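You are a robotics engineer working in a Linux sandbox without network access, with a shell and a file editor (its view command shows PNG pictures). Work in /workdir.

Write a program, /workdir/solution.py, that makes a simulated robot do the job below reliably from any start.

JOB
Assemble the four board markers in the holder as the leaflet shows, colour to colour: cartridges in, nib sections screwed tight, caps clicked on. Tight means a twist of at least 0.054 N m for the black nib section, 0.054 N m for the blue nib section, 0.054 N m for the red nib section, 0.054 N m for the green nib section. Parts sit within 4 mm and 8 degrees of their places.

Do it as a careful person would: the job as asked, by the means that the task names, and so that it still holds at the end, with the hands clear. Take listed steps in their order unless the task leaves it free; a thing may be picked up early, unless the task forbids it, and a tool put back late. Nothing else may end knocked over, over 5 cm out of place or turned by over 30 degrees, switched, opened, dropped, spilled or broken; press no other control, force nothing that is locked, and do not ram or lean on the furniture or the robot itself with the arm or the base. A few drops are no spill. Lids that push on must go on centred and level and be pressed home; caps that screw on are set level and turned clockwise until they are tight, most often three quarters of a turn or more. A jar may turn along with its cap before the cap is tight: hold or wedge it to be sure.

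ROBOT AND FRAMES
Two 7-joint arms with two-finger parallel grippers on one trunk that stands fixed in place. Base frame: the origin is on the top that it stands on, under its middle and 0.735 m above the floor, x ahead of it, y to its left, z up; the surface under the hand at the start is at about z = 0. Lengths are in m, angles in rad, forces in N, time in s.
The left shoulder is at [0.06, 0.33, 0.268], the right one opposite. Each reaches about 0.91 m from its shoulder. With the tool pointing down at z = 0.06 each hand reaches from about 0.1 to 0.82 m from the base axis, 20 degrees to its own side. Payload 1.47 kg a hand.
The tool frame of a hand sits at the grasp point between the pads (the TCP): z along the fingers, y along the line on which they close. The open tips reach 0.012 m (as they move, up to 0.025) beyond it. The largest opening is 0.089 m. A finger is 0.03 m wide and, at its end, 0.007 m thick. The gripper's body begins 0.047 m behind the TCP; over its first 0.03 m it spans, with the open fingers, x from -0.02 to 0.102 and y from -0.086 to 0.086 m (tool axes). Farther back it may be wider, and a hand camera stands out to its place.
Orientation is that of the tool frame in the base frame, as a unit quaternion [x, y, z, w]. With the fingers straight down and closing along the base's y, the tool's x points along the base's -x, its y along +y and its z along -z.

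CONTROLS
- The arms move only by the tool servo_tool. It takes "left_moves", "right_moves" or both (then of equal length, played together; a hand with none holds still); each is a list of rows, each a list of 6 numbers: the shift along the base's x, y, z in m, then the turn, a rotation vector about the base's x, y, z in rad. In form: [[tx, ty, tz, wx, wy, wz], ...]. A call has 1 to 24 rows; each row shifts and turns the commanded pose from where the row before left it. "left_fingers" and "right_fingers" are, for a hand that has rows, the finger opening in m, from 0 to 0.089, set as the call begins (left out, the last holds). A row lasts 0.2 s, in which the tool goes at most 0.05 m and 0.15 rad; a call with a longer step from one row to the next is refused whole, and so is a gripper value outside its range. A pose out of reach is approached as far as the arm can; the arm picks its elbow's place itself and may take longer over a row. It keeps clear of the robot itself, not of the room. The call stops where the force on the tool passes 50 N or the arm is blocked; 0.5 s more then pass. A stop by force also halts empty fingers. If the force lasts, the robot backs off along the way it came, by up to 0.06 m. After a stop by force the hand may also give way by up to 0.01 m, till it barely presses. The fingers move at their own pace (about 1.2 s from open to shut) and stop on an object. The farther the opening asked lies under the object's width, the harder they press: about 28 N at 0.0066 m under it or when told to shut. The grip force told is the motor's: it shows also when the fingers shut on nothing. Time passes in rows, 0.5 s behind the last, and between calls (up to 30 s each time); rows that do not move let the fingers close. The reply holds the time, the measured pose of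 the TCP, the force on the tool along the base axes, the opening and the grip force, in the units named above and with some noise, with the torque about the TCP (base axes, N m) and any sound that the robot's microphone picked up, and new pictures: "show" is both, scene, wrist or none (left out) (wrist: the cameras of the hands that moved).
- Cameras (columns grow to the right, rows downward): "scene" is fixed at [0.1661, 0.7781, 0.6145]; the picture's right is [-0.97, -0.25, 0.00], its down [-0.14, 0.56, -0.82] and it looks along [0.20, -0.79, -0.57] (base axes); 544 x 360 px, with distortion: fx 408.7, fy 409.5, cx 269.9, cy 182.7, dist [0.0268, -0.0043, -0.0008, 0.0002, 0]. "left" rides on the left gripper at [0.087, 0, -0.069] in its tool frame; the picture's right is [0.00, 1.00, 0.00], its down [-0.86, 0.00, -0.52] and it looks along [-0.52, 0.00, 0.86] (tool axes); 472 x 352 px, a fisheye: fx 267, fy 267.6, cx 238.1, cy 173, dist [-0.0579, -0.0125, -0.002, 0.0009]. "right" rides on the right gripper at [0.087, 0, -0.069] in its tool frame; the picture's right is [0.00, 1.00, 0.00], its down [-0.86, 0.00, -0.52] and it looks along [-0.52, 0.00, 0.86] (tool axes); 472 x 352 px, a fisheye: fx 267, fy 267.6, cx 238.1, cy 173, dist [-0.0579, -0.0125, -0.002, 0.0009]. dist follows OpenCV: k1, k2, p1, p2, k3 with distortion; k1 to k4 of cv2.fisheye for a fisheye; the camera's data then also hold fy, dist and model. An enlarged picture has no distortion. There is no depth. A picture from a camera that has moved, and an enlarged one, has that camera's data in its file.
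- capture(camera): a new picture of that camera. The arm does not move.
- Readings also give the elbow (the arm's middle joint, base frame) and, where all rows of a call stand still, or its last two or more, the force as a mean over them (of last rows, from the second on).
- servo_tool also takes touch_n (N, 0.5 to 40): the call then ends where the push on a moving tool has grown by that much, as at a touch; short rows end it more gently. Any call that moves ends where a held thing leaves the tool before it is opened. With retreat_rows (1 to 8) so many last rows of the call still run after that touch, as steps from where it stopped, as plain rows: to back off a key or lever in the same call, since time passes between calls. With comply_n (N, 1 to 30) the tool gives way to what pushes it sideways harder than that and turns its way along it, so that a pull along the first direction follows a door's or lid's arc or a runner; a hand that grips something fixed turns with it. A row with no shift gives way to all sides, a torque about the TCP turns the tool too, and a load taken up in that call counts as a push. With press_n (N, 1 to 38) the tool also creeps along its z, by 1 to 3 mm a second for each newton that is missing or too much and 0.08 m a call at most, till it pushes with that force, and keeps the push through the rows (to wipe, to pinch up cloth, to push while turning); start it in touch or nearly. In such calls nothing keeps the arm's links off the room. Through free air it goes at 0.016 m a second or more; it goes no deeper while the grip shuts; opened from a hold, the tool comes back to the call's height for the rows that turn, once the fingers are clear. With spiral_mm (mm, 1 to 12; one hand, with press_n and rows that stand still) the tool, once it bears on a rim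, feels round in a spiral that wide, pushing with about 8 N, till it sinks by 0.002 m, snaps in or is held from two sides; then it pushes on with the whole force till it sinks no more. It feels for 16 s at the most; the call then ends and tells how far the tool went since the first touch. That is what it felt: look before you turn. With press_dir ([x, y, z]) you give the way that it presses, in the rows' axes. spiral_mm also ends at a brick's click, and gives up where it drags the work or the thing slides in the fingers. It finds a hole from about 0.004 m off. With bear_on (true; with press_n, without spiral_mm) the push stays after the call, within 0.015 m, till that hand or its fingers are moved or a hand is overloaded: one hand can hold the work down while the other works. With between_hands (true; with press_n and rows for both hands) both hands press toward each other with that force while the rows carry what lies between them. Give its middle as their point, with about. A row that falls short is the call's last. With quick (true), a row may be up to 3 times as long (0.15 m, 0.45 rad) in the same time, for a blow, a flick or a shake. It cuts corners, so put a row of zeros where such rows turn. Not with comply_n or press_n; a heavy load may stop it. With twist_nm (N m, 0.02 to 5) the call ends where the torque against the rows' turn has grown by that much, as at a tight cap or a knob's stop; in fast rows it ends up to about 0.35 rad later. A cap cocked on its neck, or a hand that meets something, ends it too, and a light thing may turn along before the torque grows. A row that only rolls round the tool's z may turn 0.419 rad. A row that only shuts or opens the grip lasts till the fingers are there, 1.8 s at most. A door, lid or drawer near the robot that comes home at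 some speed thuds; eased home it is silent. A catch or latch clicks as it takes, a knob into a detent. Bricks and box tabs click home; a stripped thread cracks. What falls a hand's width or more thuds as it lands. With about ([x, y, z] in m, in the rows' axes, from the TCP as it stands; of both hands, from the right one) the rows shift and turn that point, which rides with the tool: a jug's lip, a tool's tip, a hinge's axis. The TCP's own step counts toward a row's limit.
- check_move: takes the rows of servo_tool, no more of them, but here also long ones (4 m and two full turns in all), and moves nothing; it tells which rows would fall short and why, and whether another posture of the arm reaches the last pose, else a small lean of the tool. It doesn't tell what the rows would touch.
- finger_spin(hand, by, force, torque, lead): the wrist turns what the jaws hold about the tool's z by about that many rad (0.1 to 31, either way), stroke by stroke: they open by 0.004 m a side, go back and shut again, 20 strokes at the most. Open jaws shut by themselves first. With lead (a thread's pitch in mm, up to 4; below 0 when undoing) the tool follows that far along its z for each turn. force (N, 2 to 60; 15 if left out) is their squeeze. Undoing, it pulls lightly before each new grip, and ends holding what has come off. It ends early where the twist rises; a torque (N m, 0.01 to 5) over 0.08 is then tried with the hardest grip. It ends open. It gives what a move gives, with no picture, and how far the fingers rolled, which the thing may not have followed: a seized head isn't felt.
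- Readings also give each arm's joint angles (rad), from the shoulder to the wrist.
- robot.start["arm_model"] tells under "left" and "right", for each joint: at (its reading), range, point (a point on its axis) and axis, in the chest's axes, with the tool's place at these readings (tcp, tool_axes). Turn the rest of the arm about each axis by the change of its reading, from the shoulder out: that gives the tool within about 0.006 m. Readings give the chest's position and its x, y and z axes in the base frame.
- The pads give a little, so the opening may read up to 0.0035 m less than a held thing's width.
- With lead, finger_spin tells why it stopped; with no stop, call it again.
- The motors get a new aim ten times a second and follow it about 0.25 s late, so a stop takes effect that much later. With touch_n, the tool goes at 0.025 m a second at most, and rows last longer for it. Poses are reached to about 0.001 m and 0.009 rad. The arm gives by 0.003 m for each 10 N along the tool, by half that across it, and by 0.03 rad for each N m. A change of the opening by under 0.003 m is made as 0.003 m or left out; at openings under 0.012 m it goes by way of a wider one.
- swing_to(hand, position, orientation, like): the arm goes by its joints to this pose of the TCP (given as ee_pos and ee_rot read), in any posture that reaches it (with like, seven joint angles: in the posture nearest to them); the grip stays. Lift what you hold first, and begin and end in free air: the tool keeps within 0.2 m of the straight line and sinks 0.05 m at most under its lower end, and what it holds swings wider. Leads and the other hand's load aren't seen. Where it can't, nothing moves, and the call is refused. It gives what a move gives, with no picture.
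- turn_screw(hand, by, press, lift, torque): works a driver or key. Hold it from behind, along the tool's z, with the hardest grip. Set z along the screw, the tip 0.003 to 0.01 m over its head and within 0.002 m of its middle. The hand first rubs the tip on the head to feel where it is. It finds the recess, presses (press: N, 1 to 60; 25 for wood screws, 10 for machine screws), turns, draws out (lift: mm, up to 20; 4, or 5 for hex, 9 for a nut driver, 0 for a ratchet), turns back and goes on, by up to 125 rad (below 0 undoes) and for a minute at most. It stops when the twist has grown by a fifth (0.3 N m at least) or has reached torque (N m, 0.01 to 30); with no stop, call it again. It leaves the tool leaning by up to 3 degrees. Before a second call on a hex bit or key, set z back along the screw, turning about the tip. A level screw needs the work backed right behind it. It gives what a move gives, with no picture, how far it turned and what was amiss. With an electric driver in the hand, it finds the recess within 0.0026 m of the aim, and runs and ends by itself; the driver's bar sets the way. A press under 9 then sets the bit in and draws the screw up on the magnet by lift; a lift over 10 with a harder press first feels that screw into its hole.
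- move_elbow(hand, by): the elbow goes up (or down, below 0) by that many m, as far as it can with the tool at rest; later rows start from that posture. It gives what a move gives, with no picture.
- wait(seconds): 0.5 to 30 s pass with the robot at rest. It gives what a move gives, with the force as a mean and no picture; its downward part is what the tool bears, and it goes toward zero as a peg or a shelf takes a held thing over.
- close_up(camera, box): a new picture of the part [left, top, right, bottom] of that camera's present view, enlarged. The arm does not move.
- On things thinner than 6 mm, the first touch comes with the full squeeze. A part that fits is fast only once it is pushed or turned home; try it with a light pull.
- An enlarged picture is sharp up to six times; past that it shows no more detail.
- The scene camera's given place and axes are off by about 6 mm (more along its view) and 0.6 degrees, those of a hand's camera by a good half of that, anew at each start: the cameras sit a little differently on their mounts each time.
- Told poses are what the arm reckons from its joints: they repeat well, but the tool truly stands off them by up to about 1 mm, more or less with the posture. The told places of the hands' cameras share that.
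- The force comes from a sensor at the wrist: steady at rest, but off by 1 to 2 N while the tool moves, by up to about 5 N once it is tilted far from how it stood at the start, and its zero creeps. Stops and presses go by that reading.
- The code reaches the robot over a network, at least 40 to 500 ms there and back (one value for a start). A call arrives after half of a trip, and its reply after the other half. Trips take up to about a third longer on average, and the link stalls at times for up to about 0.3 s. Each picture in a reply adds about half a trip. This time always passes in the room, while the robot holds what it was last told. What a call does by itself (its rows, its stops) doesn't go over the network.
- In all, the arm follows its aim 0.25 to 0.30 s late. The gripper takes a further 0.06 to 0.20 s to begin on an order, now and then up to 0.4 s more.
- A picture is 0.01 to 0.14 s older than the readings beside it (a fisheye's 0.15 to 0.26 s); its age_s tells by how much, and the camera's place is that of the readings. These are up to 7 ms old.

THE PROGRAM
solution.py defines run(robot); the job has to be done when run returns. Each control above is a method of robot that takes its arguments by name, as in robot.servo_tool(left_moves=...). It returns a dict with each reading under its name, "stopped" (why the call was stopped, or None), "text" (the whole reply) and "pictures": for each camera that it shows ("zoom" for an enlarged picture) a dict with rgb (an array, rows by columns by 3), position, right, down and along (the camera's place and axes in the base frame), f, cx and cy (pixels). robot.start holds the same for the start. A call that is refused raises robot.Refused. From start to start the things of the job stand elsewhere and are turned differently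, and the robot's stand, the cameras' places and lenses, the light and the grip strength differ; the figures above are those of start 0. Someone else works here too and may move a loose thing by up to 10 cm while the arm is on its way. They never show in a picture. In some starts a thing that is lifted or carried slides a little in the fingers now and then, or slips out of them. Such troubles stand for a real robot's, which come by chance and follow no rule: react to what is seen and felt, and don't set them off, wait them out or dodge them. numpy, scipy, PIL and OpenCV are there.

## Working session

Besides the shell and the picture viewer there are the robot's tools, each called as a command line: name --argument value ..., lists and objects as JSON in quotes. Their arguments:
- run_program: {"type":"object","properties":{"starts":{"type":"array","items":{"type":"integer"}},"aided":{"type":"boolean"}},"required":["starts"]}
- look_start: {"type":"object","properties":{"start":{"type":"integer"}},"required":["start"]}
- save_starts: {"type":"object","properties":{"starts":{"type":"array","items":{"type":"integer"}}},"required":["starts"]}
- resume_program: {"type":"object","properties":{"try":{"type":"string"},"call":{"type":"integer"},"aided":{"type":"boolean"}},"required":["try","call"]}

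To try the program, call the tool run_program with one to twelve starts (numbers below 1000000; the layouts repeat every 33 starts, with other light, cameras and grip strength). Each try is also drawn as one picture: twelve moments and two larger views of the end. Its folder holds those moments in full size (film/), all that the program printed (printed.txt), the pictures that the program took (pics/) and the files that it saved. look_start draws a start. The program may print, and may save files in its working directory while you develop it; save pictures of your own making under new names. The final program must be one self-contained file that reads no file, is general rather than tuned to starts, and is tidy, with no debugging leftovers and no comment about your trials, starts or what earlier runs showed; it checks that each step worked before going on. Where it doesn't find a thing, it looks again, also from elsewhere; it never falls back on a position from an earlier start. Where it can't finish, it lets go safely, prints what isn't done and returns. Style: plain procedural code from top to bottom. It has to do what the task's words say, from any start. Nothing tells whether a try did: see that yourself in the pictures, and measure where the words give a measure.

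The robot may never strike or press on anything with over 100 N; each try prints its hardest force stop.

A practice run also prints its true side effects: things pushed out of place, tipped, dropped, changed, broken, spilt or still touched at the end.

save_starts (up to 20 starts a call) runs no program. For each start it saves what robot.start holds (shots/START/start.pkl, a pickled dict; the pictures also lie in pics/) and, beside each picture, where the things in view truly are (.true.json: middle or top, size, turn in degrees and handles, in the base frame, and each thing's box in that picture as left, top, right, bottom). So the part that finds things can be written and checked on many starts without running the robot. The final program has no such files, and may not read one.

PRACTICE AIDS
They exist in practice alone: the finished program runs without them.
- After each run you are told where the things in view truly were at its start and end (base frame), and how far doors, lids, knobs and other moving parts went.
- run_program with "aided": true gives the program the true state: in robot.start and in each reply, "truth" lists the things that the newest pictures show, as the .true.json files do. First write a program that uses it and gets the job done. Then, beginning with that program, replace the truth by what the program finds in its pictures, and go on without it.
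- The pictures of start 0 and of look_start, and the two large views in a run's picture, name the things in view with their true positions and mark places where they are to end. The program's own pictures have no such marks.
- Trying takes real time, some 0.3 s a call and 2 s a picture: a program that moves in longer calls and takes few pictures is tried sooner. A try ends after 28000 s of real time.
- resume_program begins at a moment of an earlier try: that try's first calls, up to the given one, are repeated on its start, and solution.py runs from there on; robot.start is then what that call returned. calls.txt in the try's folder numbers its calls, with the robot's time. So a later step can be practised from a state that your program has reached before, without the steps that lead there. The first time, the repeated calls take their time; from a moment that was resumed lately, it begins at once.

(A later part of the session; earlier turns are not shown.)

run_program --starts '[9,16,25,31,32,4,8,43,50,55,59,68]' --aided true

```text
start 9: the program ran to its end; ended at 1560 s after 1013 calls; force stops 0; side effects: none; picture: runs/041_start9/film.png
truly, at the start (base frame, m): marker holder middle [0.252, 0.11, 0.024], turned 88.0 degrees; black barrel middle [0.437, 0.215, 0.055], turned -90.0 degrees; black ink cartridge middle [0.437, 0.015, 0.06], turned -90.0 degrees; blue barrel middle [0.437, 0.315, 0.055], turned -90.0 degrees; blue ink cartridge middle [0.437, -0.085, 0.06], turned -90.0 degrees; red barrel middle [0.437, 0.165, 0.055], turned -90.0 degrees; red ink cartridge middle [0.437, 0.065, 0.06], turned -90.0 degrees; green barrel middle [0.437, 0.265, 0.055], turned -90.0 degrees; green ink cartridge middle [0.437, -0.035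, 0.06], turned -90.0 degrees; black nib section middle [0.284, 0.354, 0.017], turned 125.0 degrees; black marker cap middle [0.299, -0.121, 0.019], turned -108.0 degrees; blue nib section middle [0.126, -0.019, 0.01], turned -92.0 degrees; blue marker cap middle [0.281, 0.257, 0.019], turned -179.0 degrees; red nib section middle [0.4, 0.12, 0.017], turned -13.0 degrees; red marker cap middle [0.231, 0.246, 0.019], turned 171.0 degrees; green nib section middle [0.375, 0.267, 0.017], turned 57.0 degrees
truly, at the end (base frame, m): marker holder middle [0.252, 0.109, 0.024], turned 88.0 degrees; black barrel middle [0.25, 0.034, 0.061], turned -149.0 degrees; black ink cartridge middle [0.25, 0.033, 0.07], turned -91.0 degrees; blue barrel middle [0.252, 0.084, 0.061], turned -112.0 degrees; blue ink cartridge middle [0.251, 0.083, 0.07], turned -82.0 degrees; red barrel middle [0.253, 0.134, 0.061], turned -68.0 degrees; red ink cartridge middle [0.253, 0.133, 0.07], turned -98.0 degrees; green barrel middle [0.255, 0.185, 0.061], turned -105.0 degrees; green ink cartridge middle [0.255, 0.185, 0.07], turned -163.0 degrees; black nib section middle [0.25, 0.034, 0.122], turned 16.0 degrees; black marker cap middle [0.299, -0.121, 0.019], turned -108.0 degrees; blue nib section middle [0.252, 0.084, 0.122], turned 54.0 degrees; blue marker cap middle [0.281, 0.257, 0.019], turned -179.0 degrees; red nib section middle [0.253, 0.134, 0.122], turned 37.0 degrees; red marker cap middle [0.231, 0.246, 0.019], turned 171.0 degrees; green nib section middle [0.255, 0.185, 0.128], turned 60.0 degrees
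Not done: green nib, black cap, blue cap, red cap, green cap

start 16: the program ran to its end; ended at 2152 s after 1378 calls; force stops 0; side effects: none; picture: runs/041_start16/film.png
truly, at the start (base frame, m): marker holder middle [0.41, 0.157, 0.024], turned -95.0 degrees; black barrel middle [0.487, 0.215, 0.055], turned -90.0 degrees; black ink cartridge middle [0.487, 0.015, 0.06], turned -90.0 degrees; blue barrel middle [0.487, 0.315, 0.055], turned -90.0 degrees; blue ink cartridge middle [0.487, -0.085, 0.06], turned -90.0 degrees; red barrel middle [0.487, 0.165, 0.055], turned -90.0 degrees; red ink cartridge middle [0.487, 0.065, 0.06], turned -90.0 degrees; green barrel middle [0.487, 0.265, 0.055], turned -90.0 degrees; green ink cartridge middle [0.487, -0.035, 0.06], turned -90.0 degrees; black nib section middle [0.32, 0.037, 0.017], turned 138.0 degrees; black marker cap middle [0.328, -0.123, 0.019], turned 64.0 degrees; blue nib section middle [0.312, 0.1, 0.017], turned -120.0 degrees; blue marker cap middle [0.264, -0.032, 0.019], turned 52.0 degrees; red nib section middle [0.23, 0.187, 0.017], turned -106.0 degrees; red marker cap middle [0.3, 0.257, 0.019], turned -61.0 degrees; green nib section middle [0.215, 0.242, 0.017], turned 153.0 degrees
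truly, at the end (base frame, m): marker holder middle [0.411, 0.156, 0.024], turned -95.0 degrees; black barrel middle [0.418, 0.231, 0.061], turned 71.0 degrees; black ink cartridge middle [0.418, 0.231, 0.07], turned 71.0 degrees; blue barrel middle [0.414, 0.181, 0.061], turned 34.0 degrees; blue ink cartridge middle [0.414, 0.18, 0.07], turned 50.0 degrees; red barrel middle [0.409, 0.131, 0.061], turned -150.0 degrees; red ink cartridge middle [0.41, 0.131, 0.07], turned 47.0 degrees; green barrel middle [0.405, 0.081, 0.061], turned 122.0 degrees; green ink cartridge middle [0.406, 0.081, 0.07], turned -179.0 degrees; black nib section middle [0.418, 0.231, 0.122], turned -169.0 degrees; black marker cap middle [0.418, 0.231, 0.136], turned 31.0 degrees; blue nib section middle [0.414, 0.181, 0.122], turned 20.0 degrees; blue marker cap middle [0.414, 0.181, 0.136], turned -15.0 degrees; red nib section middle [0.409, 0.131, 0.122], turned -1.0 degrees; red marker cap middle [0.409, 0.131, 0.136], turned 177.0 degrees; green nib section middle [0.405, 0.081, 0.122], turned 43.0 degrees
All four markers are assembled.

start 25: the program ran to its end; ended at 2751 s after 1454 calls; force stops 0; side effects: none; picture: runs/041_start25/film.png
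truly, at the start (base frame, m): marker holder middle [0.396, 0.301, 0.024], turned 103.0 degrees; black barrel middle [0.487, 0.515, 0.055], turned -90.0 degrees; black ink cartridge middle [0.487, 0.315, 0.06], turned -90.0 degrees; blue barrel middle [0.487, 0.615, 0.055], turned -90.0 degrees; blue ink cartridge middle [0.487, 0.215, 0.06], turned -90.0 degrees; red barrel middle [0.487, 0.465, 0.055], turned -90.0 degrees; red ink cartridge middle [0.487, 0.365, 0.06], turned -90.0 degrees; green barrel middle [0.487, 0.565, 0.055], turned -90.0 degrees; green ink cartridge middle [0.487, 0.265, 0.06], turned -90.0 degrees; black nib section middle [0.15, 0.526, 0.009], turned 87.0 degrees; black marker cap middle [0.28, 0.401, 0.019], turned -91.0 degrees; blue nib section middle [0.506, 0.422, 0.017], turned -110.0 degrees; blue marker cap middle [0.217, 0.501, 0.019], turned -114.0 degrees; red nib section middle [0.255, 0.502, 0.017], turned 149.0 degrees; red marker cap middle [0.316, 0.52, 0.019], turned 10.0 degrees; green nib section middle [0.161, 0.675, 0.009], turned 67.0 degrees
truly, at the end (base frame, m): marker holder middle [0.398, 0.301, 0.024], turned 103.0 degrees; black barrel middle [0.415, 0.227, 0.061], turned 9.0 degrees; black ink cartridge middle [0.415, 0.228, 0.07], turned 40.0 degrees; blue barrel middle [0.404, 0.276, 0.061], turned 33.0 degrees; blue ink cartridge middle [0.403, 0.276, 0.07], turned 93.0 degrees; red barrel middle [0.393, 0.325, 0.061], turned 67.0 degrees; red ink cartridge middle [0.393, 0.326, 0.07], turned 53.0 degrees; green barrel middle [0.382, 0.374, 0.061], turned 19.0 degrees; green ink cartridge middle [0.382, 0.374, 0.07], turned 49.0 degrees; black nib section middle [0.415, 0.227, 0.122], turned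 100.0 degrees; black marker cap middle [0.415, 0.227, 0.136], turned -150.0 degrees; blue nib section middle [0.404, 0.276, 0.122], turned 158.0 degrees; blue marker cap middle [0.404, 0.276, 0.136], turned 17.0 degrees; red nib section middle [0.393, 0.325, 0.122], turned -128.0 degrees; red marker cap middle [0.393, 0.325, 0.136], turned 13.0 degrees; green nib section middle [0.382, 0.374, 0.122], turned -145.0 degrees
All four markers are assembled.

start 31: the program ran to its end; ended at 2287 s after 1428 calls; force stops 0; side effects: none; picture: runs/041_start31/film.png
truly, at the start (base frame, m): marker holder middle [0.261, -0.024, 0.024], turned -13.0 degrees; black barrel middle [0.467, 0.215, 0.055], turned -89.0 degrees; black ink cartridge middle [0.469, 0.015, 0.06], turned -89.0 degrees; blue barrel middle [0.466, 0.315, 0.055], turned -89.0 degrees; blue ink cartridge middle [0.471, -0.084, 0.06], turned -89.0 degrees; red barrel middle [0.467, 0.165, 0.055], turned -89.0 degrees; red ink cartridge middle [0.469, 0.065, 0.06], turned -89.0 degrees; green barrel middle [0.466, 0.265, 0.055], turned -89.0 degrees; green ink cartridge middle [0.47, -0.034, 0.06], turned -89.0 degrees; black nib section middle [0.315, -0.127, 0.017], turned -180.0 degrees; black marker cap middle [0.488, -0.136, 0.019], turned -70.0 degrees; blue nib section middle [0.274, 0.252, 0.017], turned 79.0 degrees; blue marker cap middle [0.21, 0.151, 0.019], turned -117.0 degrees; red nib section middle [0.26, 0.117, 0.017], turned 130.0 degrees; red marker cap middle [0.325, 0.308, 0.019], turned 156.0 degrees; green nib section middle [0.381, 0.34, 0.017], turned -173.0 degrees
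truly, at the end (base frame, m): marker holder middle [0.262, -0.025, 0.024], turned -13.0 degrees; black barrel middle [0.189, -0.009, 0.061], turned -42.0 degrees; black ink cartridge middle [0.19, -0.009, 0.07], turned -51.0 degrees; blue barrel middle [0.238, -0.02, 0.061], turned -117.0 degrees; blue ink cartridge middle [0.238, -0.021, 0.07], turned -30.0 degrees; red barrel middle [0.287, -0.031, 0.061], turned -118.0 degrees; red ink cartridge middle [0.287, -0.032, 0.07], turned -101.0 degrees; green barrel middle [0.336, -0.042, 0.061], turned -98.0 degrees; green ink cartridge middle [0.336, -0.042, 0.07], turned -42.0 degrees; black nib section middle [0.189, -0.009, 0.122], turned 59.0 degrees; black marker cap middle [0.189, -0.009, 0.136], turned 51.0 degrees; blue nib section middle [0.238, -0.02, 0.122], turned 76.0 degrees; blue marker cap middle [0.238, -0.02, 0.136], turned 45.0 degrees; red nib section middle [0.287, -0.031, 0.122], turned 78.0 degrees; red marker cap middle [0.287, -0.031, 0.136], turned 47.0 degrees; green nib section middle [0.336, -0.042, 0.122], turned 112.0 degrees
All four markers are assembled.

start 32: the program ran to its end; ended at 2936 s after 1504 calls; force stops 0; side effects: none; picture: runs/041_start32/film.png
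truly, at the start (base frame, m): marker holder middle [0.324, 0.102, 0.024], turned 82.0 degrees; black barrel middle [0.447, 0.224, 0.055], turned -89.0 degrees; black ink cartridge middle [0.45, 0.024, 0.06], turned -89.0 degrees; blue barrel middle [0.445, 0.324, 0.055], turned -89.0 degrees; blue ink cartridge middle [0.452, -0.076, 0.06], turned -89.0 degrees; red barrel middle [0.448, 0.174, 0.055], turned -89.0 degrees; red ink cartridge middle [0.449, 0.074, 0.06], turned -89.0 degrees; green barrel middle [0.446, 0.274, 0.055], turned -89.0 degrees; green ink cartridge middle [0.451, -0.026, 0.06], turned -89.0 degrees; black nib section middle [0.19, 0.373, 0.017], turned 142.0 degrees; black marker cap middle [0.397, -0.092, 0.019], turned -32.0 degrees; blue nib section middle [0.338, 0.247, 0.017], turned 107.0 degrees; blue marker cap middle [0.34, -0.13, 0.019], turned 168.0 degrees; red nib section middle [0.212, 0.32, 0.017], turned 100.0 degrees; red marker cap middle [0.139, -0.097, 0.011], turned 172.0 degrees; green nib section middle [0.28, 0.309, 0.017], turned -92.0 degrees
truly, at the end (base frame, m): marker holder middle [0.325, 0.101, 0.024], turned 82.0 degrees; black barrel middle [0.315, 0.026, 0.061], turned 111.0 degrees; black ink cartridge middle [0.314, 0.026, 0.07], turned 81.0 degrees; blue barrel middle [0.322, 0.076, 0.061], turned 49.0 degrees; blue ink cartridge middle [0.321, 0.075, 0.07], turned 48.0 degrees; red barrel middle [0.329, 0.125, 0.061], turned 62.0 degrees; red ink cartridge middle [0.329, 0.125, 0.07], turned 73.0 degrees; green barrel middle [0.336, 0.175, 0.061], turned 33.0 degrees; green ink cartridge middle [0.337, 0.174, 0.07], turned 28.0 degrees; black nib section middle [0.315, 0.026, 0.122], turned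 34.0 degrees; black marker cap middle [0.315, 0.026, 0.136], turned -120.0 degrees; blue nib section middle [0.322, 0.076, 0.122], turned -176.0 degrees; blue marker cap middle [0.322, 0.076, 0.136], turned -165.0 degrees; red nib section middle [0.329, 0.125, 0.122], turned 165.0 degrees; red marker cap middle [0.329, 0.125, 0.136], turned -82.0 degrees; green nib section middle [0.336, 0.175, 0.122], turned 172.0 degrees
All four markers are assembled.

start 4: the program ran to its end; ended at 2523 s after 1563 calls; force stops 0; side effects: none; picture: runs/041_start4/film.png
truly, at the start (base frame, m): marker holder middle [0.408, 0.113, 0.024], turned -86.0 degrees; black barrel middle [0.487, 0.215, 0.055], turned -90.0 degrees; black ink cartridge middle [0.487, 0.015, 0.06], turned -90.0 degrees; blue barrel middle [0.487, 0.315, 0.055], turned -90.0 degrees; blue ink cartridge middle [0.487, -0.085, 0.06], turned -90.0 degrees; red barrel middle [0.487, 0.165, 0.055], turned -90.0 degrees; red ink cartridge middle [0.487, 0.065, 0.06], turned -90.0 degrees; green barrel middle [0.487, 0.265, 0.055], turned -90.0 degrees; green ink cartridge middle [0.487, -0.035, 0.06], turned -90.0 degrees; black nib section middle [0.213, 0.2, 0.017], turned 132.0 degrees; black marker cap middle [0.348, 0.226, 0.019], turned 2.0 degrees; blue nib section middle [0.334, 0.318, 0.017], turned 30.0 degrees; blue marker cap middle [0.252, 0.019, 0.019], turned 10.0 degrees; red nib section middle [0.317, 0.099, 0.017], turned -64.0 degrees; red marker cap middle [0.157, 0.265, 0.011], turned 37.0 degrees; green nib section middle [0.231, 0.113, 0.017], turned 24.0 degrees
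truly, at the end (base frame, m): marker holder middle [0.409, 0.113, 0.024], turned -86.0 degrees; black barrel middle [0.404, 0.187, 0.061], turned 54.0 degrees; black ink cartridge middle [0.403, 0.187, 0.07], turned 32.0 degrees; blue barrel middle [0.407, 0.137, 0.061], turned -56.0 degrees; blue ink cartridge middle [0.407, 0.137, 0.07], turned 94.0 degrees; red barrel middle [0.41, 0.087, 0.061], turned -20.0 degrees; red ink cartridge middle [0.411, 0.088, 0.07], turned 44.0 degrees; green barrel middle [0.414, 0.037, 0.061], turned 57.0 degrees; green ink cartridge middle [0.414, 0.037, 0.07], turned 118.0 degrees; black nib section middle [0.403, 0.187, 0.122], turned -158.0 degrees; black marker cap middle [0.403, 0.187, 0.136], turned 96.0 degrees; blue nib section middle [0.407, 0.137, 0.122], turned 45.0 degrees; blue marker cap middle [0.407, 0.137, 0.136], turned 178.0 degrees; red nib section middle [0.41, 0.087, 0.122], turned 50.0 degrees; red marker cap middle [0.41, 0.087, 0.136], turned 25.0 degrees; green nib section middle [0.414, 0.037, 0.122], turned 28.0 degrees
All four markers are assembled.

start 8: the program ran to its end; ended at 2096 s after 1314 calls; force stops 0; side effects: none; picture: runs/041_start8/film.png
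truly, at the start (base frame, m): marker holder middle [0.392, 0.135, 0.024], turned -88.0 degrees; black barrel middle [0.487, 0.215, 0.055], turned -90.0 degrees; black ink cartridge middle [0.487, 0.015, 0.06], turned -90.0 degrees; blue barrel middle [0.487, 0.315, 0.055], turned -90.0 degrees; blue ink cartridge middle [0.487, -0.085, 0.06], turned -90.0 degrees; red barrel middle [0.487, 0.165, 0.055], turned -90.0 degrees; red ink cartridge middle [0.487, 0.065, 0.06], turned -90.0 degrees; green barrel middle [0.487, 0.265, 0.055], turned -90.0 degrees; green ink cartridge middle [0.487, -0.035, 0.06], turned -90.0 degrees; black nib section middle [0.166, 0.042, 0.009], turned -121.0 degrees; black marker cap middle [0.212, -0.032, 0.019], turned -21.0 degrees; blue nib section middle [0.109, 0.142, 0.009], turned -145.0 degrees; blue marker cap middle [0.381, 0.368, 0.019], turned -32.0 degrees; red nib section middle [0.297, 0.249, 0.017], turned -129.0 degrees; red marker cap middle [0.251, 0.188, 0.019], turned 25.0 degrees; green nib section middle [0.303, 0.102, 0.017], turned -163.0 degrees
truly, at the end (base frame, m): marker holder middle [0.393, 0.134, 0.024], turned -88.0 degrees; black barrel middle [0.391, 0.209, 0.061], turned -42.0 degrees; black ink cartridge middle [0.391, 0.209, 0.07], turned -59.0 degrees; blue barrel middle [0.393, 0.159, 0.061], turned -92.0 degrees; blue ink cartridge middle [0.393, 0.159, 0.07], turned -50.0 degrees; red barrel middle [0.394, 0.109, 0.061], turned 1.0 degrees; red ink cartridge middle [0.394, 0.109, 0.07], turned -89.0 degrees; green barrel middle [0.396, 0.059, 0.061], turned -152.0 degrees; green ink cartridge middle [0.396, 0.059, 0.07], turned -34.0 degrees; black nib section middle [0.391, 0.209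, 0.122], turned 122.0 degrees; black marker cap middle [0.391, 0.209, 0.136], turned 80.0 degrees; blue nib section middle [0.393, 0.159, 0.122], turned -77.0 degrees; blue marker cap middle [0.393, 0.159, 0.136], turned -5.0 degrees; red nib section middle [0.394, 0.109, 0.122], turned -103.0 degrees; red marker cap middle [0.394, 0.109, 0.136], turned -139.0 degrees; green nib section middle [0.396, 0.059, 0.122], turned -106.0 degrees
All four markers are assembled.

start 43: the program ran to its end; ended at 2624 s after 1637 calls; force stops 0; side effects: none; picture: runs/041_start43/film.png
truly, at the start (base frame, m): marker holder middle [0.311, 0.115, 0.024], turned -80.0 degrees; black barrel middle [0.437, 0.215, 0.055], turned -90.0 degrees; black ink cartridge middle [0.437, 0.015, 0.06], turned -90.0 degrees; blue barrel middle [0.437, 0.315, 0.055], turned -90.0 degrees; blue ink cartridge middle [0.437, -0.085, 0.06], turned -90.0 degrees; red barrel middle [0.437, 0.165, 0.055], turned -90.0 degrees; red ink cartridge middle [0.437, 0.065, 0.06], turned -90.0 degrees; green barrel middle [0.437, 0.265, 0.055], turned -90.0 degrees; green ink cartridge middle [0.437, -0.035, 0.06], turned -90.0 degrees; black nib section middle [0.398, 0.172, 0.017], turned -83.0 degrees; black marker cap middle [0.206, -0.002, 0.019], turned -179.0 degrees; blue nib section middle [0.359, 0.366, 0.017], turned 64.0 degrees; blue marker cap middle [0.191, 0.259, 0.019], turned -106.0 degrees; red nib section middle [0.384, 0.279, 0.017], turned 165.0 degrees; red marker cap middle [0.154, 0.208, 0.019], turned -134.0 degrees; green nib section middle [0.063, 0.218, 0.009], turned 61.0 degrees
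truly, at the end (base frame, m): marker holder middle [0.311, 0.115, 0.024], turned -81.0 degrees; black barrel middle [0.3, 0.189, 0.061], turned 126.0 degrees; black ink cartridge middle [0.299, 0.189, 0.07], turned 66.0 degrees; blue barrel middle [0.307, 0.139, 0.061], turned 54.0 degrees; blue ink cartridge middle [0.307, 0.139, 0.07], turned 91.0 degrees; red barrel middle [0.315, 0.09, 0.061], turned 14.0 degrees; red ink cartridge middle [0.315, 0.09, 0.07], turned 75.0 degrees; green barrel middle [0.323, 0.041, 0.061], turned 24.0 degrees; green ink cartridge middle [0.323, 0.04, 0.07], turned 56.0 degrees; black nib section middle [0.3, 0.189, 0.122], turned -98.0 degrees; black marker cap middle [0.3, 0.189, 0.136], turned 80.0 degrees; blue nib section middle [0.307, 0.139, 0.122], turned -141.0 degrees; blue marker cap middle [0.307, 0.139, 0.136], turned -29.0 degrees; red nib section middle [0.315, 0.09, 0.122], turned 30.0 degrees; red marker cap middle [0.315, 0.09, 0.136], turned 3.0 degrees; green nib section middle [0.323, 0.041, 0.122], turned -28.0 degrees
Not done: green cap

start 50: the program ran to its end; ended at 2276 s after 1455 calls; force stops 0; side effects: none; picture: runs/041_start50/film.png
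truly, at the start (base frame, m): marker holder middle [0.367, 0.075, 0.024], turned -90.0 degrees; black barrel middle [0.487, 0.215, 0.055], turned -90.0 degrees; black ink cartridge middle [0.487, 0.015, 0.06], turned -90.0 degrees; blue barrel middle [0.487, 0.315, 0.055], turned -90.0 degrees; blue ink cartridge middle [0.487, -0.085, 0.06], turned -90.0 degrees; red barrel middle [0.487, 0.165, 0.055], turned -90.0 degrees; red ink cartridge middle [0.487, 0.065, 0.06], turned -90.0 degrees; green barrel middle [0.487, 0.265, 0.055], turned -90.0 degrees; green ink cartridge middle [0.487, -0.035, 0.06], turned -90.0 degrees; black nib section middle [0.444, 0.018, 0.017], turned -85.0 degrees; black marker cap middle [0.444, -0.068, 0.019], turned 163.0 degrees; blue nib section middle [0.451, 0.243, 0.017], turned 21.0 degrees; blue marker cap middle [0.295, 0.352, 0.019], turned 165.0 degrees; red nib section middle [0.122, 0.054, 0.009], turned 119.0 degrees; red marker cap middle [0.244, 0.119, 0.019], turned -174.0 degrees; green nib section middle [0.206, 0.364, 0.017], turned 71.0 degrees
truly, at the end (base frame, m): marker holder middle [0.368, 0.075, 0.024], turned -90.0 degrees; black barrel middle [0.368, 0.149, 0.061], turned 69.0 degrees; black ink cartridge middle [0.368, 0.149, 0.07], turned 54.0 degrees; blue barrel middle [0.368, 0.1, 0.061], turned 129.0 degrees; blue ink cartridge middle [0.368, 0.1, 0.07], turned 85.0 degrees; red barrel middle [0.368, 0.049, 0.061], turned -18.0 degrees; red ink cartridge middle [0.368, 0.049, 0.07], turned 102.0 degrees; green barrel middle [0.367, -0.001, 0.061], turned 46.0 degrees; green ink cartridge middle [0.367, 0.0, 0.07], turned 63.0 degrees; black nib section middle [0.368, 0.149, 0.122], turned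 -156.0 degrees; black marker cap middle [0.368, 0.149, 0.136], turned 44.0 degrees; blue nib section middle [0.368, 0.1, 0.122], turned 70.0 degrees; blue marker cap middle [0.368, 0.1, 0.136], turned -29.0 degrees; red nib section middle [0.368, 0.049, 0.122], turned 162.0 degrees; red marker cap middle [0.368, 0.049, 0.136], turned -150.0 degrees; green nib section middle [0.367, -0.001, 0.122], turned 31.0 degrees
All four markers are assembled.

start 55: the program ran to its end; ended at 2490 s after 1490 calls; force stops 0; side effects: none; picture: runs/041_start55/film.png
truly, at the start (base frame, m): marker holder middle [0.367, 0.075, 0.024], turned -90.0 degrees; black barrel middle [0.487, 0.215, 0.055], turned -90.0 degrees; black ink cartridge middle [0.487, 0.015, 0.06], turned -90.0 degrees; blue barrel middle [0.487, 0.315, 0.055], turned -90.0 degrees; blue ink cartridge middle [0.487, -0.085, 0.06], turned -90.0 degrees; red barrel middle [0.487, 0.165, 0.055], turned -90.0 degrees; red ink cartridge middle [0.487, 0.065, 0.06], turned -90.0 degrees; green barrel middle [0.487, 0.265, 0.055], turned -90.0 degrees; green ink cartridge middle [0.487, -0.035, 0.06], turned -90.0 degrees; black nib section middle [0.264, 0.059, 0.017], turned 72.0 degrees; black marker cap middle [0.164, -0.021, 0.011], turned -124.0 degrees; blue nib section middle [0.508, 0.36, 0.017], turned 73.0 degrees; blue marker cap middle [0.332, 0.263, 0.019], turned -162.0 degrees; red nib section middle [0.17, 0.159, 0.009], turned -161.0 degrees; red marker cap middle [0.279, -0.113, 0.019], turned 42.0 degrees; green nib section middle [0.444, 0.138, 0.017], turned 17.0 degrees
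truly, at the end (base frame, m): marker holder middle [0.368, 0.074, 0.024], turned -90.0 degrees; black barrel middle [0.369, 0.149, 0.061], turned 54.0 degrees; black ink cartridge middle [0.368, 0.149, 0.07], turned 54.0 degrees; blue barrel middle [0.369, 0.099, 0.061], turned 111.0 degrees; blue ink cartridge middle [0.369, 0.099, 0.07], turned 60.0 degrees; red barrel middle [0.369, 0.049, 0.061], turned -13.0 degrees; red ink cartridge middle [0.37, 0.049, 0.07], turned 65.0 degrees; green barrel middle [0.368, -0.001, 0.061], turned -86.0 degrees; green ink cartridge middle [0.368, -0.002, 0.07], turned -67.0 degrees; black nib section middle [0.369, 0.149, 0.122], turned -157.0 degrees; black marker cap middle [0.369, 0.149, 0.136], turned 61.0 degrees; blue nib section middle [0.369, 0.099, 0.122], turned 18.0 degrees; blue marker cap middle [0.369, 0.099, 0.136], turned 77.0 degrees; red nib section middle [0.369, 0.049, 0.122], turned -146.0 degrees; red marker cap middle [0.369, 0.049, 0.136], turned 148.0 degrees; green nib section middle [0.368, -0.001, 0.122], turned -115.0 degrees
All four markers are assembled.

start 59: the program ran to its end; ended at 2404 s after 1490 calls; force stops 0; side effects: none; picture: runs/041_start59/film.png
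truly, at the start (base frame, m): marker holder middle [0.353, -0.037, 0.024], turned -95.0 degrees; black barrel middle [0.487, 0.215, 0.055], turned -90.0 degrees; black ink cartridge middle [0.487, 0.015, 0.06], turned -90.0 degrees; blue barrel middle [0.487, 0.315, 0.055], turned -90.0 degrees; blue ink cartridge middle [0.487, -0.085, 0.06], turned -90.0 degrees; red barrel middle [0.487, 0.165, 0.055], turned -90.0 degrees; red ink cartridge middle [0.487, 0.065, 0.06], turned -90.0 degrees; green barrel middle [0.487, 0.265, 0.055], turned -90.0 degrees; green ink cartridge middle [0.487, -0.035, 0.06], turned -90.0 degrees; black nib section middle [0.457, 0.393, 0.009], turned 96.0 degrees; black marker cap middle [0.252, 0.212, 0.019], turned -17.0 degrees; blue nib section middle [0.289, 0.2, 0.017], turned 167.0 degrees; blue marker cap middle [0.203, 0.117, 0.019], turned -131.0 degrees; red nib section middle [0.507, 0.396, 0.009], turned 83.0 degrees; red marker cap middle [0.165, -0.083, 0.011], turned 7.0 degrees; green nib section middle [0.188, 0.182, 0.013], turned 154.0 degrees
truly, at the end (base frame, m): marker holder middle [0.353, -0.038, 0.024], turned -96.0 degrees; black barrel middle [0.361, 0.037, 0.061], turned -115.0 degrees; black ink cartridge middle [0.361, 0.037, 0.07], turned -85.0 degrees; blue barrel middle [0.356, -0.013, 0.061], turned 8.0 degrees; blue ink cartridge middle [0.356, -0.013, 0.07], turned 83.0 degrees; red barrel middle [0.351, -0.063, 0.061], turned 22.0 degrees; red ink cartridge middle [0.351, -0.064, 0.07], turned 22.0 degrees; green barrel middle [0.346, -0.113, 0.061], turned -13.0 degrees; green ink cartridge middle [0.346, -0.113, 0.07], turned 79.0 degrees; black nib section middle [0.361, 0.037,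 0.122], turned -172.0 degrees; black marker cap middle [0.361, 0.037, 0.136], turned 37.0 degrees; blue nib section middle [0.356, -0.013, 0.122], turned 8.0 degrees; blue marker cap middle [0.356, -0.013, 0.136], turned 178.0 degrees; red nib section middle [0.351, -0.063, 0.122], turned 83.0 degrees; red marker cap middle [0.351, -0.063, 0.136], turned -178.0 degrees; green nib section middle [0.346, -0.113, 0.122], turned 17.0 degrees
All four markers are assembled.

start 68: the program ran to its end; ended at 2964 s after 1759 calls; force stops 0; side effects: none; picture: runs/041_start68/film.png
truly, at the start (base frame, m): marker holder middle [0.157, 0.059, 0.016], turned -91.0 degrees; black barrel middle [0.487, 0.215, 0.055], turned -90.0 degrees; black ink cartridge middle [0.487, 0.015, 0.06], turned -90.0 degrees; blue barrel middle [0.487, 0.315, 0.055], turned -90.0 degrees; blue ink cartridge middle [0.487, -0.085, 0.06], turned -90.0 degrees; red barrel middle [0.487, 0.165, 0.055], turned -90.0 degrees; red ink cartridge middle [0.487, 0.065, 0.06], turned -90.0 degrees; green barrel middle [0.487, 0.265, 0.055], turned -90.0 degrees; green ink cartridge middle [0.487, -0.035, 0.06], turned -90.0 degrees; black nib section middle [0.148, -0.112, 0.009], turned 9.0 degrees; black marker cap middle [0.452, -0.082, 0.019], turned 167.0 degrees; blue nib section middle [0.388, 0.091, 0.017], turned -157.0 degrees; blue marker cap middle [0.449, 0.051, 0.019], turned -85.0 degrees; red nib section middle [0.354, 0.25, 0.017], turned 40.0 degrees; red marker cap middle [0.552, -0.111, 0.015], turned 59.0 degrees; green nib section middle [0.391, 0.308, 0.017], turned 72.0 degrees
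truly, at the end (base frame, m): marker holder middle [0.156, 0.062, 0.016], turned -91.0 degrees; black barrel middle [0.158, 0.137, 0.053], turned -63.0 degrees; black ink cartridge middle [0.158, 0.138, 0.062], turned -63.0 degrees; blue barrel middle [0.156, 0.086, 0.053], turned -159.0 degrees; blue ink cartridge middle [0.156, 0.086, 0.062], turned 171.0 degrees; red barrel middle [0.156, 0.036, 0.053], turned -20.0 degrees; red ink cartridge middle [0.156, 0.037, 0.062], turned 73.0 degrees; green barrel middle [0.155, -0.014, 0.053], turned -113.0 degrees; green ink cartridge middle [0.154, -0.014, 0.062], turned -83.0 degrees; black nib section middle [0.158, 0.137, 0.114], turned -93.0 degrees; black marker cap middle [0.158, 0.137, 0.128], turned 166.0 degrees; blue nib section middle [0.156, 0.086, 0.114], turned 66.0 degrees; blue marker cap middle [0.449, 0.051, 0.019], turned -85.0 degrees; red nib section middle [0.156, 0.036, 0.114], turned 160.0 degrees; red marker cap middle [0.552, -0.111, 0.015], turned 59.0 degrees; green nib section middle [0.155, -0.014, 0.114], turned 37.0 degrees
Not done: black cap, blue cap, red cap, green cap
```

```bash
cd /workdir; sed -n '/== nib green/,$p' runs/041_start9/trace.txt | cut -c1-170; echo; sed -n '/== cap green/,$p' runs/041_start43/trace.txt | cut -c1-170; echo; sed -n '/== cap black/,$p' runs/041_start68/trace.txt | cut -c1-170
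```

```text
905 == nib green
905  take left b-75 open+16 roll-0.0 grip2.8 cost9.9
912   see 0.93 moved (0.2 -0.5 -0.0) err(-0.7 -0.4 -0.0) tilt98
935  in hand 0.90/0.70 nom (0.1 0.1 -0.2) turn 0.035 true-nom(tool)(-0.5 -0.0 -0.0) tilt1
935  target 0.45 err(0.5 -0.6 1.2) tilt0 (0.8 -0.8 0.0)
939  lower_in (-0.2 0.0 0.1)
950     ! servo  right hand out of reach, approached as far as the arm can: row 6 (row 6: the arm would meet the other arm; short by 0.0 m and 0.052 rad)
951     ! servo  right hand out of reach, approached as far as the arm can: row 1 (row 1: the arm would meet the other arm; short by 0.001 m and 0.052 rad)
953   top 0.85 (1.7 0.4 0.4) [ 0.005 -0.006] err(0.5 -0.1 0.4) tilt0 rolls [-2.4  1.7] right rel 0
954     ! servo  right hand out of reach, approached as far as the arm can: row 1 (row 1: the arm would meet the other arm; short by 0.016 m and 0.0 rad)
955     ! servo  right hand out of reach, approached as far as the arm can: row 1 (row 1: the arm would meet the other arm; short by 0.016 m and 0.0 rad)
956     ! servo  right hand out of reach, approached as far as the arm can: row 1 (row 1: the arm would meet the other arm; short by 0.016 m and 0.0 rad)
957     ! servo  right hand out of reach, approached as far as the arm can: row 1 (row 1: the arm would meet the other arm; short by 0.005 m and 0.0 rad)
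958  screw failed
966     ! servo  right hand out of reach, approached as far as the arm can: row 6 (row 6: the arm would meet the other arm; short by 0.0 m and 0.052 rad)
967     ! servo  right hand out of reach, approached as far as the arm can: row 1 (row 1: the arm would meet the other arm; short by 0.0 m and 0.052 rad)
969   top 0.85 (1.8 0.6 0.6) [ 0.003 -0.004] err(0.6 0.2 0.6) tilt0 rolls [-2.4  1.7] right rel 0
970     ! servo  right hand out of reach, approached as far as the arm can: row 1 (row 1: the arm would meet the other arm; short by 0.016 m and 0.0 rad)
971     ! servo  right hand out of reach, approached as far as the arm can: row 1 (row 1: the arm would meet the other arm; short by 0.016 m and 0.0 rad)
972     ! servo  right hand out of reach, approached as far as the arm can: row 1 (row 1: the arm would meet the other arm; short by 0.016 m and 0.0 rad)
973     ! servo  right hand out of reach, approached as far as the arm can: row 1 (row 1: the arm would meet the other arm; short by 0.005 m and 0.0 rad)
974  screw failed
984     ! servo  right hand out of reach, approached as far as the arm can: row 6 (row 6: the arm would meet the other arm; short by 0.0 m and 0.052 rad)
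985     ! servo  right hand out of reach, approached as far as the arm can: row 1 (row 1: the arm would meet the other arm; short by 0.001 m and 0.052 rad)
987   top 0.85 (1.5 0.6 0.3) [ 0.003 -0.004] err(0.4 0.2 0.4) tilt0 rolls [-2.4  1.7] right rel 0
988     ! servo  right hand out of reach, approached as far as the arm can: row 1 (row 1: the arm would meet the other arm; short by 0.017 m and 0.0 rad)
989     ! servo  right hand out of reach, approached as far as the arm can: row 1 (row 1: the arm would meet the other arm; short by 0.017 m and 0.0 rad)
990     ! servo  right hand out of reach, approached as far as the arm can: row 1 (row 1: the arm would meet the other arm; short by 0.017 m and 0.0 rad)
991     ! servo  right hand out of reach, approached as far as the arm can: row 1 (row 1: the arm would meet the other arm; short by 0.005 m and 0.0 rad)
992  screw failed
1000     ! servo  right hand out of reach, approached as far as the arm can: row 6 (row 6: the arm would meet the other arm; short by 0.0 m and 0.052 rad)
1002     ! servo  right hand out of reach, approached as far as the arm can: row 1 (row 1: the arm would meet the other arm; short by 0.001 m and 0.052 rad)
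1003     ! servo  right hand out of reach, approached as far as the arm can: row 1 (row 1: the arm would meet the other arm; short by 0.001 m and 0.052 rad)
1005   top 0.84 (1.7 0.3 0.7) [ 0.004 -0.002] err(0.5 -0.0 0.7) tilt0 rolls [-2.4  1.7] right rel 0
1006     ! servo  right hand out of reach, approached as far as the arm can: row 1 (row 1: the arm would meet the other arm; short by 0.017 m and 0.0 rad)
1007     ! servo  right hand out of reach, approached as far as the arm can: row 1 (row 1: the arm would meet the other arm; short by 0.017 m and 0.0 rad)
1008     ! servo  right hand out of reach, approached as far as the arm can: row 1 (row 1: the arm would meet the other arm; short by 0.017 m and 0.0 rad)
1009     ! servo  right hand out of reach, approached as far as the arm can: row 1 (row 1: the arm would meet the other arm; short by 0.005 m and 0.0 rad)
1010  screw failed
1010 FAILED nib green
1010 LAY_DOWN
1011 LAY_DOWN
1013 real 1285 sim 1560.0

1588 == cap green
1588  take left b-90 open+10 roll-0.0 grip2.6 cost10.1
1594   see 0.53 moved (-0.1 -1.2 0.0) 
1614  in hand 0.52/0.16 FIT (-8.2 0.1 -10.9) turn 0.490 None
1614  target 0.19 err(1.2 0.1 -1.2) tilt0 None
1615  LOOK_FOR_HOLDER (311.0 115.5 39.8)
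1627   find_holder 0.64
1627  holder True (310.8 115.9 39.8)
1627  LAY_DOWN
1627 FAILED cap green
1627 LAY_DOWN
1636 LAY_DOWN
1637 real 1910 sim 2624.0

1337 == cap black
1337  take left b180E open+10 roll-0.0 grip4.4 cost6.9
1342   see 0.68 moved (-0.4 -0.9 0.0) err(-0.3 -0.8 -0.6) tilt90
1350  LAY_DOWN
1358  LOOK_FOR cap black
1379   confirm black cap True 0.81->0.81 (305.7 113.9 18.4) up-0.0 err(-0.3 -0.1 -0.6) tilt90
1379  take left b-90 open+16 roll-0.0 grip2.5 cost10.4
1386   see 0.84 moved (0.2 0.4 -0.0) err(-0.1 0.3 -0.6) tilt90
1407  in hand 0.73/0.53 nom (-1.5 -0.1 0.6) turn 0.026 true-nom(tool)(-0.2 0.1 -1.3) tilt0
1407  target 0.62 err(-0.5 0.6 -1.1) tilt0 (0.0 0.5 0.0)
1410  lower_in (0.1 -0.6 3.7)
1427     ! servo  right hand out of reach, approached as far as the arm can: row 6 (row 6: the arm would meet the other arm; short by 0.0 m and 0.192 rad)
1428     ! servo  right hand out of reach, approached as far as the arm can: row 1 (row 1: the arm would meet the other arm; short by 0.0 m and 0.087 rad)
1430   top 0.84 (1.3 0.2 -0.9) [-0.009 -0.006] err(0.1 0.0 -0.7) tilt0 rolls [-1.5  0.8] right 
1432     ! servo  right hand out of reach, approached as far as the arm can: row 1 (row 1: the arm would meet the other arm; short by 0.01 m and 0.0 rad)
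1433     ! servo  right hand out of reach, approached as far as the arm can: row 1 (row 1: the arm would meet the other arm; short by 0.012 m and 0.0 rad)
1434     ! servo  right hand out of reach, approached as far as the arm can: row 1 (row 1: the arm would meet the other arm; short by 0.012 m and 0.0 rad)
1443     ! servo  right hand out of reach, approached as far as the arm can: row 6 (row 6: the arm would meet the other arm; short by 0.0 m and 0.192 rad)
1444     ! servo  right hand out of reach, approached as far as the arm can: row 1 (row 1: the arm would meet the other arm; short by 0.0 m and 0.105 rad)
1446   top 0.84 (1.6 0.4 -0.6) [-0.009 -0.005] err(0.3 0.2 -0.5) tilt0 rolls [-1.5  0.8] right 
1447  click failed
1457     ! servo  right hand out of reach, approached as far as the arm can: row 6 (row 6: the arm would meet the other arm; short by 0.0 m and 0.192 rad)
1458     ! servo  right hand out of reach, approached as far as the arm can: row 1 (row 1: the arm would meet the other arm; short by 0.0 m and 0.105 rad)
1459     ! servo  right hand out of reach, approached as far as the arm can: row 1 (row 1: the arm would meet the other arm; short by 0.0 m and 0.105 rad)
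1460     ! servo  right hand out of reach, approached as far as the arm can: row 1 (row 1: the arm would meet the other arm; short by 0.0 m and 0.105 rad)
1462   top 0.84 (1.4 0.2 -1.0) [-0.007 -0.006] err(0.3 0.0 -0.8) tilt0 rolls [-1.5  0.8] right 
1464     ! servo  right hand out of reach, approached as far as the arm can: row 1 (row 1: the arm would meet the other arm; short by 0.01 m and 0.0 rad)
1468     ! servo  heard: snap
1474     ! servo  right hand out of reach, approached as far as the arm can: row 1 (row 1: the arm would meet the other arm; short by 0.014 m and 0.0 rad)
1476     ! servo  right hand out of reach, approached as far as the arm can: row 1 (row 1: the arm would meet the other arm; short by 0.005 m and 0.0 rad)
1476   top 0.84 (1.4 0.2 -1.0) [-0.007 -0.006] err(0.3 0.0 -0.8) tilt0 rolls [-1.5  0.8] right 
1477     ! servo  right hand out of reach, approached as far as the arm can: row 1 (row 1: the arm would meet the other arm; short by 0.011 m and 0.0 rad)
1477  click gone
1477  LOOK_FOR cap black
1507   confirm black cap False 0.51->0.18 (201.2 134.8 41.3) up1.0 err(43.2 -2.2 -86.7) tilt0
1519   confirm black cap False 0.35->0.34 (200.0 145.6 19.8) up0.8 err(42.0 8.6 -108.2) tilt0
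1530   confirm black cap False 0.32->0.35 (121.6 137.5 39.5) up0.4 err(-36.4 0.5 -88.5) tilt0
1606   confirm black cap False 0.52->0.51 (486.3 223.2 36.7) up0.9 err(328.3 86.2 -91.3) tilt0
1617   confirm black cap False 0.52->0.44 (492.1 161.9 38.7) up0.9 err(334.1 24.9 -89.3) tilt0
1629   confirm black cap False 0.49->0.01 (323.6 -214.5 56.9) up0.7 err(165.6 -351.5 -71.1) tilt0
1734   confirm black cap False 0.46->0.38 (487.3 316.2 41.5) up1.0 err(329.3 179.2 -86.5) tilt0
1744   confirm black cap False 0.43->0.48 (486.5 221.8 39.7) up0.9 err(328.5 84.8 -88.3) tilt0
1755   confirm black cap False 0.43->0.48 (486.3 271.9 39.4) up0.9 err(328.3 134.9 -88.6) tilt0
1755  NOT FOUND
1755 FAILED cap black
1755 LAY_DOWN
1758 LAY_DOWN
1759 real 1916 sim 2963.8
```

```bash
cd /workdir; N=16 python3 dev/odd.py runs/041_start{16,25,31,32,4,8,43,50,55,59,68,9} | cut -c1-140; cat runs/041_start*/trace.txt | grep "stroke 32" | awk '{print $4, int($6+10.5)-10, int($8+10.5)-10}' | sort | uniq -c | sort -k2,2 -k3,3n | awk '{printf "%s:%s,%s,%s  ", $1,$2,$3,$4}'
```

```text
runs/041_start16 1378 real 1559 sim 2151.7 spirals 2 | All four markers are assembled.
  -- nib green
  958 in hand 0.77/0.56 nom (-0.9 0.3 -1.4) turn 0.107 true-nom(tool)(-0.7 0.1 1.2) tilt4
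  -- cap black
  1133 in hand 0.63/0.55 nom (-1.0 0.0 0.7) turn -0.013 true-nom(tool)(-0.1 -0.5 -2.0) tilt0
runs/041_start25 1454 real 1775 sim 2751.0 spirals 3 | All four markers are assembled.
  -- barrel red
  273 in hand 0.63/0.34 nom (-1.4 -0.3 -1.5) turn -0.003 true-nom(tool)(-2.3 -0.1 -0.2) tilt0
  -- nib blue
  668 in hand 0.96/0.90 nom (-0.3 -0.1 -0.6) turn 0.058 true-nom(tool)(-1.8 -0.1 -0.0) tilt1
  -- nib red
  835 target 0.07 err(-3.2 0.8 -4.8) tilt0 None
  836 LOOK_FOR_HOLDER (396.7 301.3 38.9)
  861 in hand 0.92/0.87 nom (-0.5 0.1 -0.3) turn 0.024 true-nom(tool)(-1.7 0.5 -0.2) tilt1
  -- nib green
  1027 in hand 0.90/0.77 nom (-0.2 0.2 -0.3) turn 0.037 true-nom(tool)(-1.9 0.8 0.8) tilt1
runs/041_start31 1428 real 1613 sim 2286.7 spirals 0 | All four markers are assembled.
  -- nib blue
  663 in hand 0.97/0.28 FIT (-2.9 0.1 -1.8) turn -0.092 true-nom(tool)(-0.2 -0.2 -4.3) tilt1
  -- cap blue
  1226 in hand 0.74/0.13 FIT (-2.9 -0.0 -1.7) turn -0.057 true-nom(tool)(-0.9 0.0 -4.5) tilt2
  -- cap green
  1361 target 0.64 err(0.2 0.0 -0.3) tilt0 None
  1362 LOOK_FOR_HOLDER (260.8 -23.4 40.3)
runs/041_start32 1504 real 1855 sim 2935.4 spirals 3 | All four markers are assembled.
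  129 REFUSED swing_to left [-0.02, 0.43, 1.93, 2.08, -0.7, 1.39, 0.07] it found no way there; nothing moved
  130 REFUSED swing_to left [0.12, 0.56, 1.85, 2.05, -0.86, 1.57, 0.13] it found no way there; nothing moved
  133 REFUSED swing_to left [-0.02, 0.43, 1.93, 2.08, -0.7, 1.39, 0.07] it found no way there; nothing moved
  133 TRAVEL FAILED
  -- nib black
  438 see 0.48 moved (-1.9 -2.2 0.0) err(-2.3 -1.8 -0.6) tilt98
  -- nib green
  1050 target holder 0.40 None
  1051 LOOK_FOR_HOLDER (323.7 101.6 39.5)
  1079 target holder 0.40 None
  -- cap red
  1392 in hand 0.74/0.45 FIT (1.6 -0.2 -2.0) turn 0.080 true-nom(tool)(1.2 -0.6 -1.1) tilt0
runs/041_start4 1563 real 1712 sim 2522.9 spirals 2 | All four markers are assembled.
  -- cap black
  1211 see 0.00 moved (-0.0 0.0 -0.0) err(82.8 44.3 -0.6) tilt90
  1211 COME_DOWN gone
  1211 TAKE gone
  -- cap red
  1381 REFUSED swing_to left [-0.36, -1.0, 1.03, 2.62, 0.25, 1.87, 2.3] it found no way there; nothing moved
  1384 REFUSED swing_to left [-0.36, -1.0, 1.03, 2.62, 0.25, 1.87, 2.3] it found no way there; nothing moved
  1387 REFUSED swing_to left [-0.36, -1.0, 1.03, 2.62, 0.25, 1.87, 2.3] it found no way there; nothing moved
  1387 TRAVEL FAILED
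  1387 COME_DOWN blocked
  1387 TAKE blocked
  1444 in hand 0.68/0.35 FIT (1.4 0.0 -2.2) turn 0.130 true-nom(tool)(-1.0 -0.3 -0.6) tilt1
runs/041_start8 1314 real 1527 sim 2095.8 spirals 2 | All four markers are assembled.

runs/041_start43 1637 real 1910 sim 2624.0 spirals 3 | Not done: green cap
  -- nib black
  519 DRAG left b-80 open+0 roll-0.0 grip0.2 cost1.9 (-22.9 -10.0 0.0)
  -- cap blue
  1300 REFUSED swing_to left [-1.37, 0.61, 2.15, 2.48, 2.8, -1.29, 0.8] it found no way there; nothing moved
  1303 REFUSED swing_to left [-1.37, 0.61, 2.15, 2.48, 2.8, -1.29, 0.8] it found no way there; nothing moved
  1306 REFUSED swing_to left [-1.37, 0.61, 2.15, 2.48, 2.8, -1.29, 0.8] it found no way there; nothing moved
  1306 TRAVEL FAILED
  1306 COME_DOWN blocked
  1306 TAKE blocked
  1343 REFUSED swing_to left [-1.69, 1.27, 2.39, 2.72, -0.49, 1.77, -2.23] it found no way there; nothing moved
  1346 REFUSED swing_to left [-1.69, 1.27, 2.39, 2.72, -0.49, 1.77, -2.23] it found no way there; nothing moved
  1349 REFUSED swing_to left [-1.69, 1.27, 2.39, 2.72, -0.49, 1.77, -2.23] it found no way there; nothing moved
  1349 TRAVEL FAILED
  1349 COME_DOWN blocked
  1349 TAKE blocked
  1378 DRAG left b-65 open+0 roll0.0 grip0.9 cost6.8 (32.4 31.3 0.0)
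runs/041_start50 1455 real 1627 sim 2275.7 spirals 4 | All four markers are assembled.

runs/041_start55 1490 real 1722 sim 2490.1 spirals 3 | All four markers are assembled.
  -- nib blue
  603 COME_DOWN blocked
  603 TAKE blocked
  -- cap blue
  1250 TAKE gone
runs/041_start59 1490 real 1655 sim 2403.5 spirals 1 | All four markers are assembled.
  -- barrel red
  275 in hand 0.69/0.16 FIT (-3.1 -0.1 -1.3) turn -0.008 true-nom(tool)(-1.4 -0.0 -1.0) tilt0
  -- nib green
  946 see 0.58 moved (-1.4 -4.0 -0.0) err(2.4 -3.7 3.2) tilt117
  1021 in hand 0.90/0.56 nom (-1.8 0.3 -0.0) turn -0.045 true-nom(tool)(0.4 -0.3 -1.7) tilt0
  -- cap black
  1188 in hand 0.77/0.41 FIT (1.8 0.1 -2.6) turn 0.201 true-nom(tool)(0.5 -0.2 -0.1) tilt1
  1188 LOWER_IN FAILED (-1.1 0.5 37.9)
  1189 LOOK_FOR_HOLDER (352.9 -36.7 39.9)
  1212 in hand 0.77/0.16 nom (-1.0 -0.1 -0.3) turn -0.075 true-nom(tool)(0.5 0.1 -1.7) tilt10
  -- cap blue
  1259 see 0.00 moved (0.0 0.0 0.0) err(-80.6 58.0 0.8) tilt90
  1259 COME_DOWN gone
  1259 TAKE gone
  1310 in hand 0.68/0.59 nom (0.3 0.1 -0.6) turn -0.016 true-nom(tool)(1.4 0.4 -2.3) tilt0
runs/041_start68 1759 real 1916 sim 2963.8 spirals 3 | Not done: black cap, blue cap, red cap, green cap
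  189 confirm black cap False 0.46->0.05 (486.8 754.6 15.6) up0.0 err(34.8 836.6 -3.4) tilt90
  199 confirm black cap False 0.50->0.01 (471.5 725.5 51.2) up0.7 err(19.5 807.5 32.2) tilt90
  210 confirm black cap False 0.49->0.46 (455.7 -79.7 27.0) up0.5 err(3.7 2.3 8.0) tilt90
  -- barrel red
  395 in hand 0.78/0.56 FIT (-1.6 -0.2 2.0) turn -0.001 true-nom(tool)(0.9 0.2 0.4) tilt0
  395 target holder 0.65 None
  396 LOOK_FOR_HOLDER (156.6 59.3 32.1)
  414 in hand 0.79/0.77 nom (-0.1 0.0 0.1) turn 0.005 true-nom(tool)(2.7 0.7 -2.0) tilt0
  -- nib green
  1185 target 0.29 err(-0.9 -0.2 -0.4) tilt0 None
  1186 LOOK_FOR_HOLDER (155.7 61.6 32.1)
  1211 target 0.29 err(-0.3 -0.7 0.7) tilt0 None
  -- cap black
  1447 click failed
  1477 click gone
  1507 confirm black cap False 0.51->0.18 (201.2 134.8 41.3) up1.0 err(43.2 -2.2 -86.7) tilt0
runs/041_start9 1013 real 1285 sim 1560.0 spirals 1 | Not done: green nib, black cap, blue cap, red cap,
  -- barrel green
  307 in hand 0.69/0.44 FIT (-2.0 0.1 1.6) turn -0.002 true-nom(tool)(-0.1 -0.3 0.5) tilt0
  -- nib green
  958 screw failed
  974 screw failed
  992 screw failed
  1010 screw failed
  1010 FAILED nib green
1:stopped,-4,-5  2:stopped,-4,-4  6:stopped,-3,-5  17:stopped,-3,-3  18:stopped,-3,-4  1:stopped,-2,0  5:stopped,-2,-4  8:stopped,-2,-1  16:stopped,-2,-2  18:stopped,-2,-3  1:stopped,0,0  1:stopped,1,1  
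```

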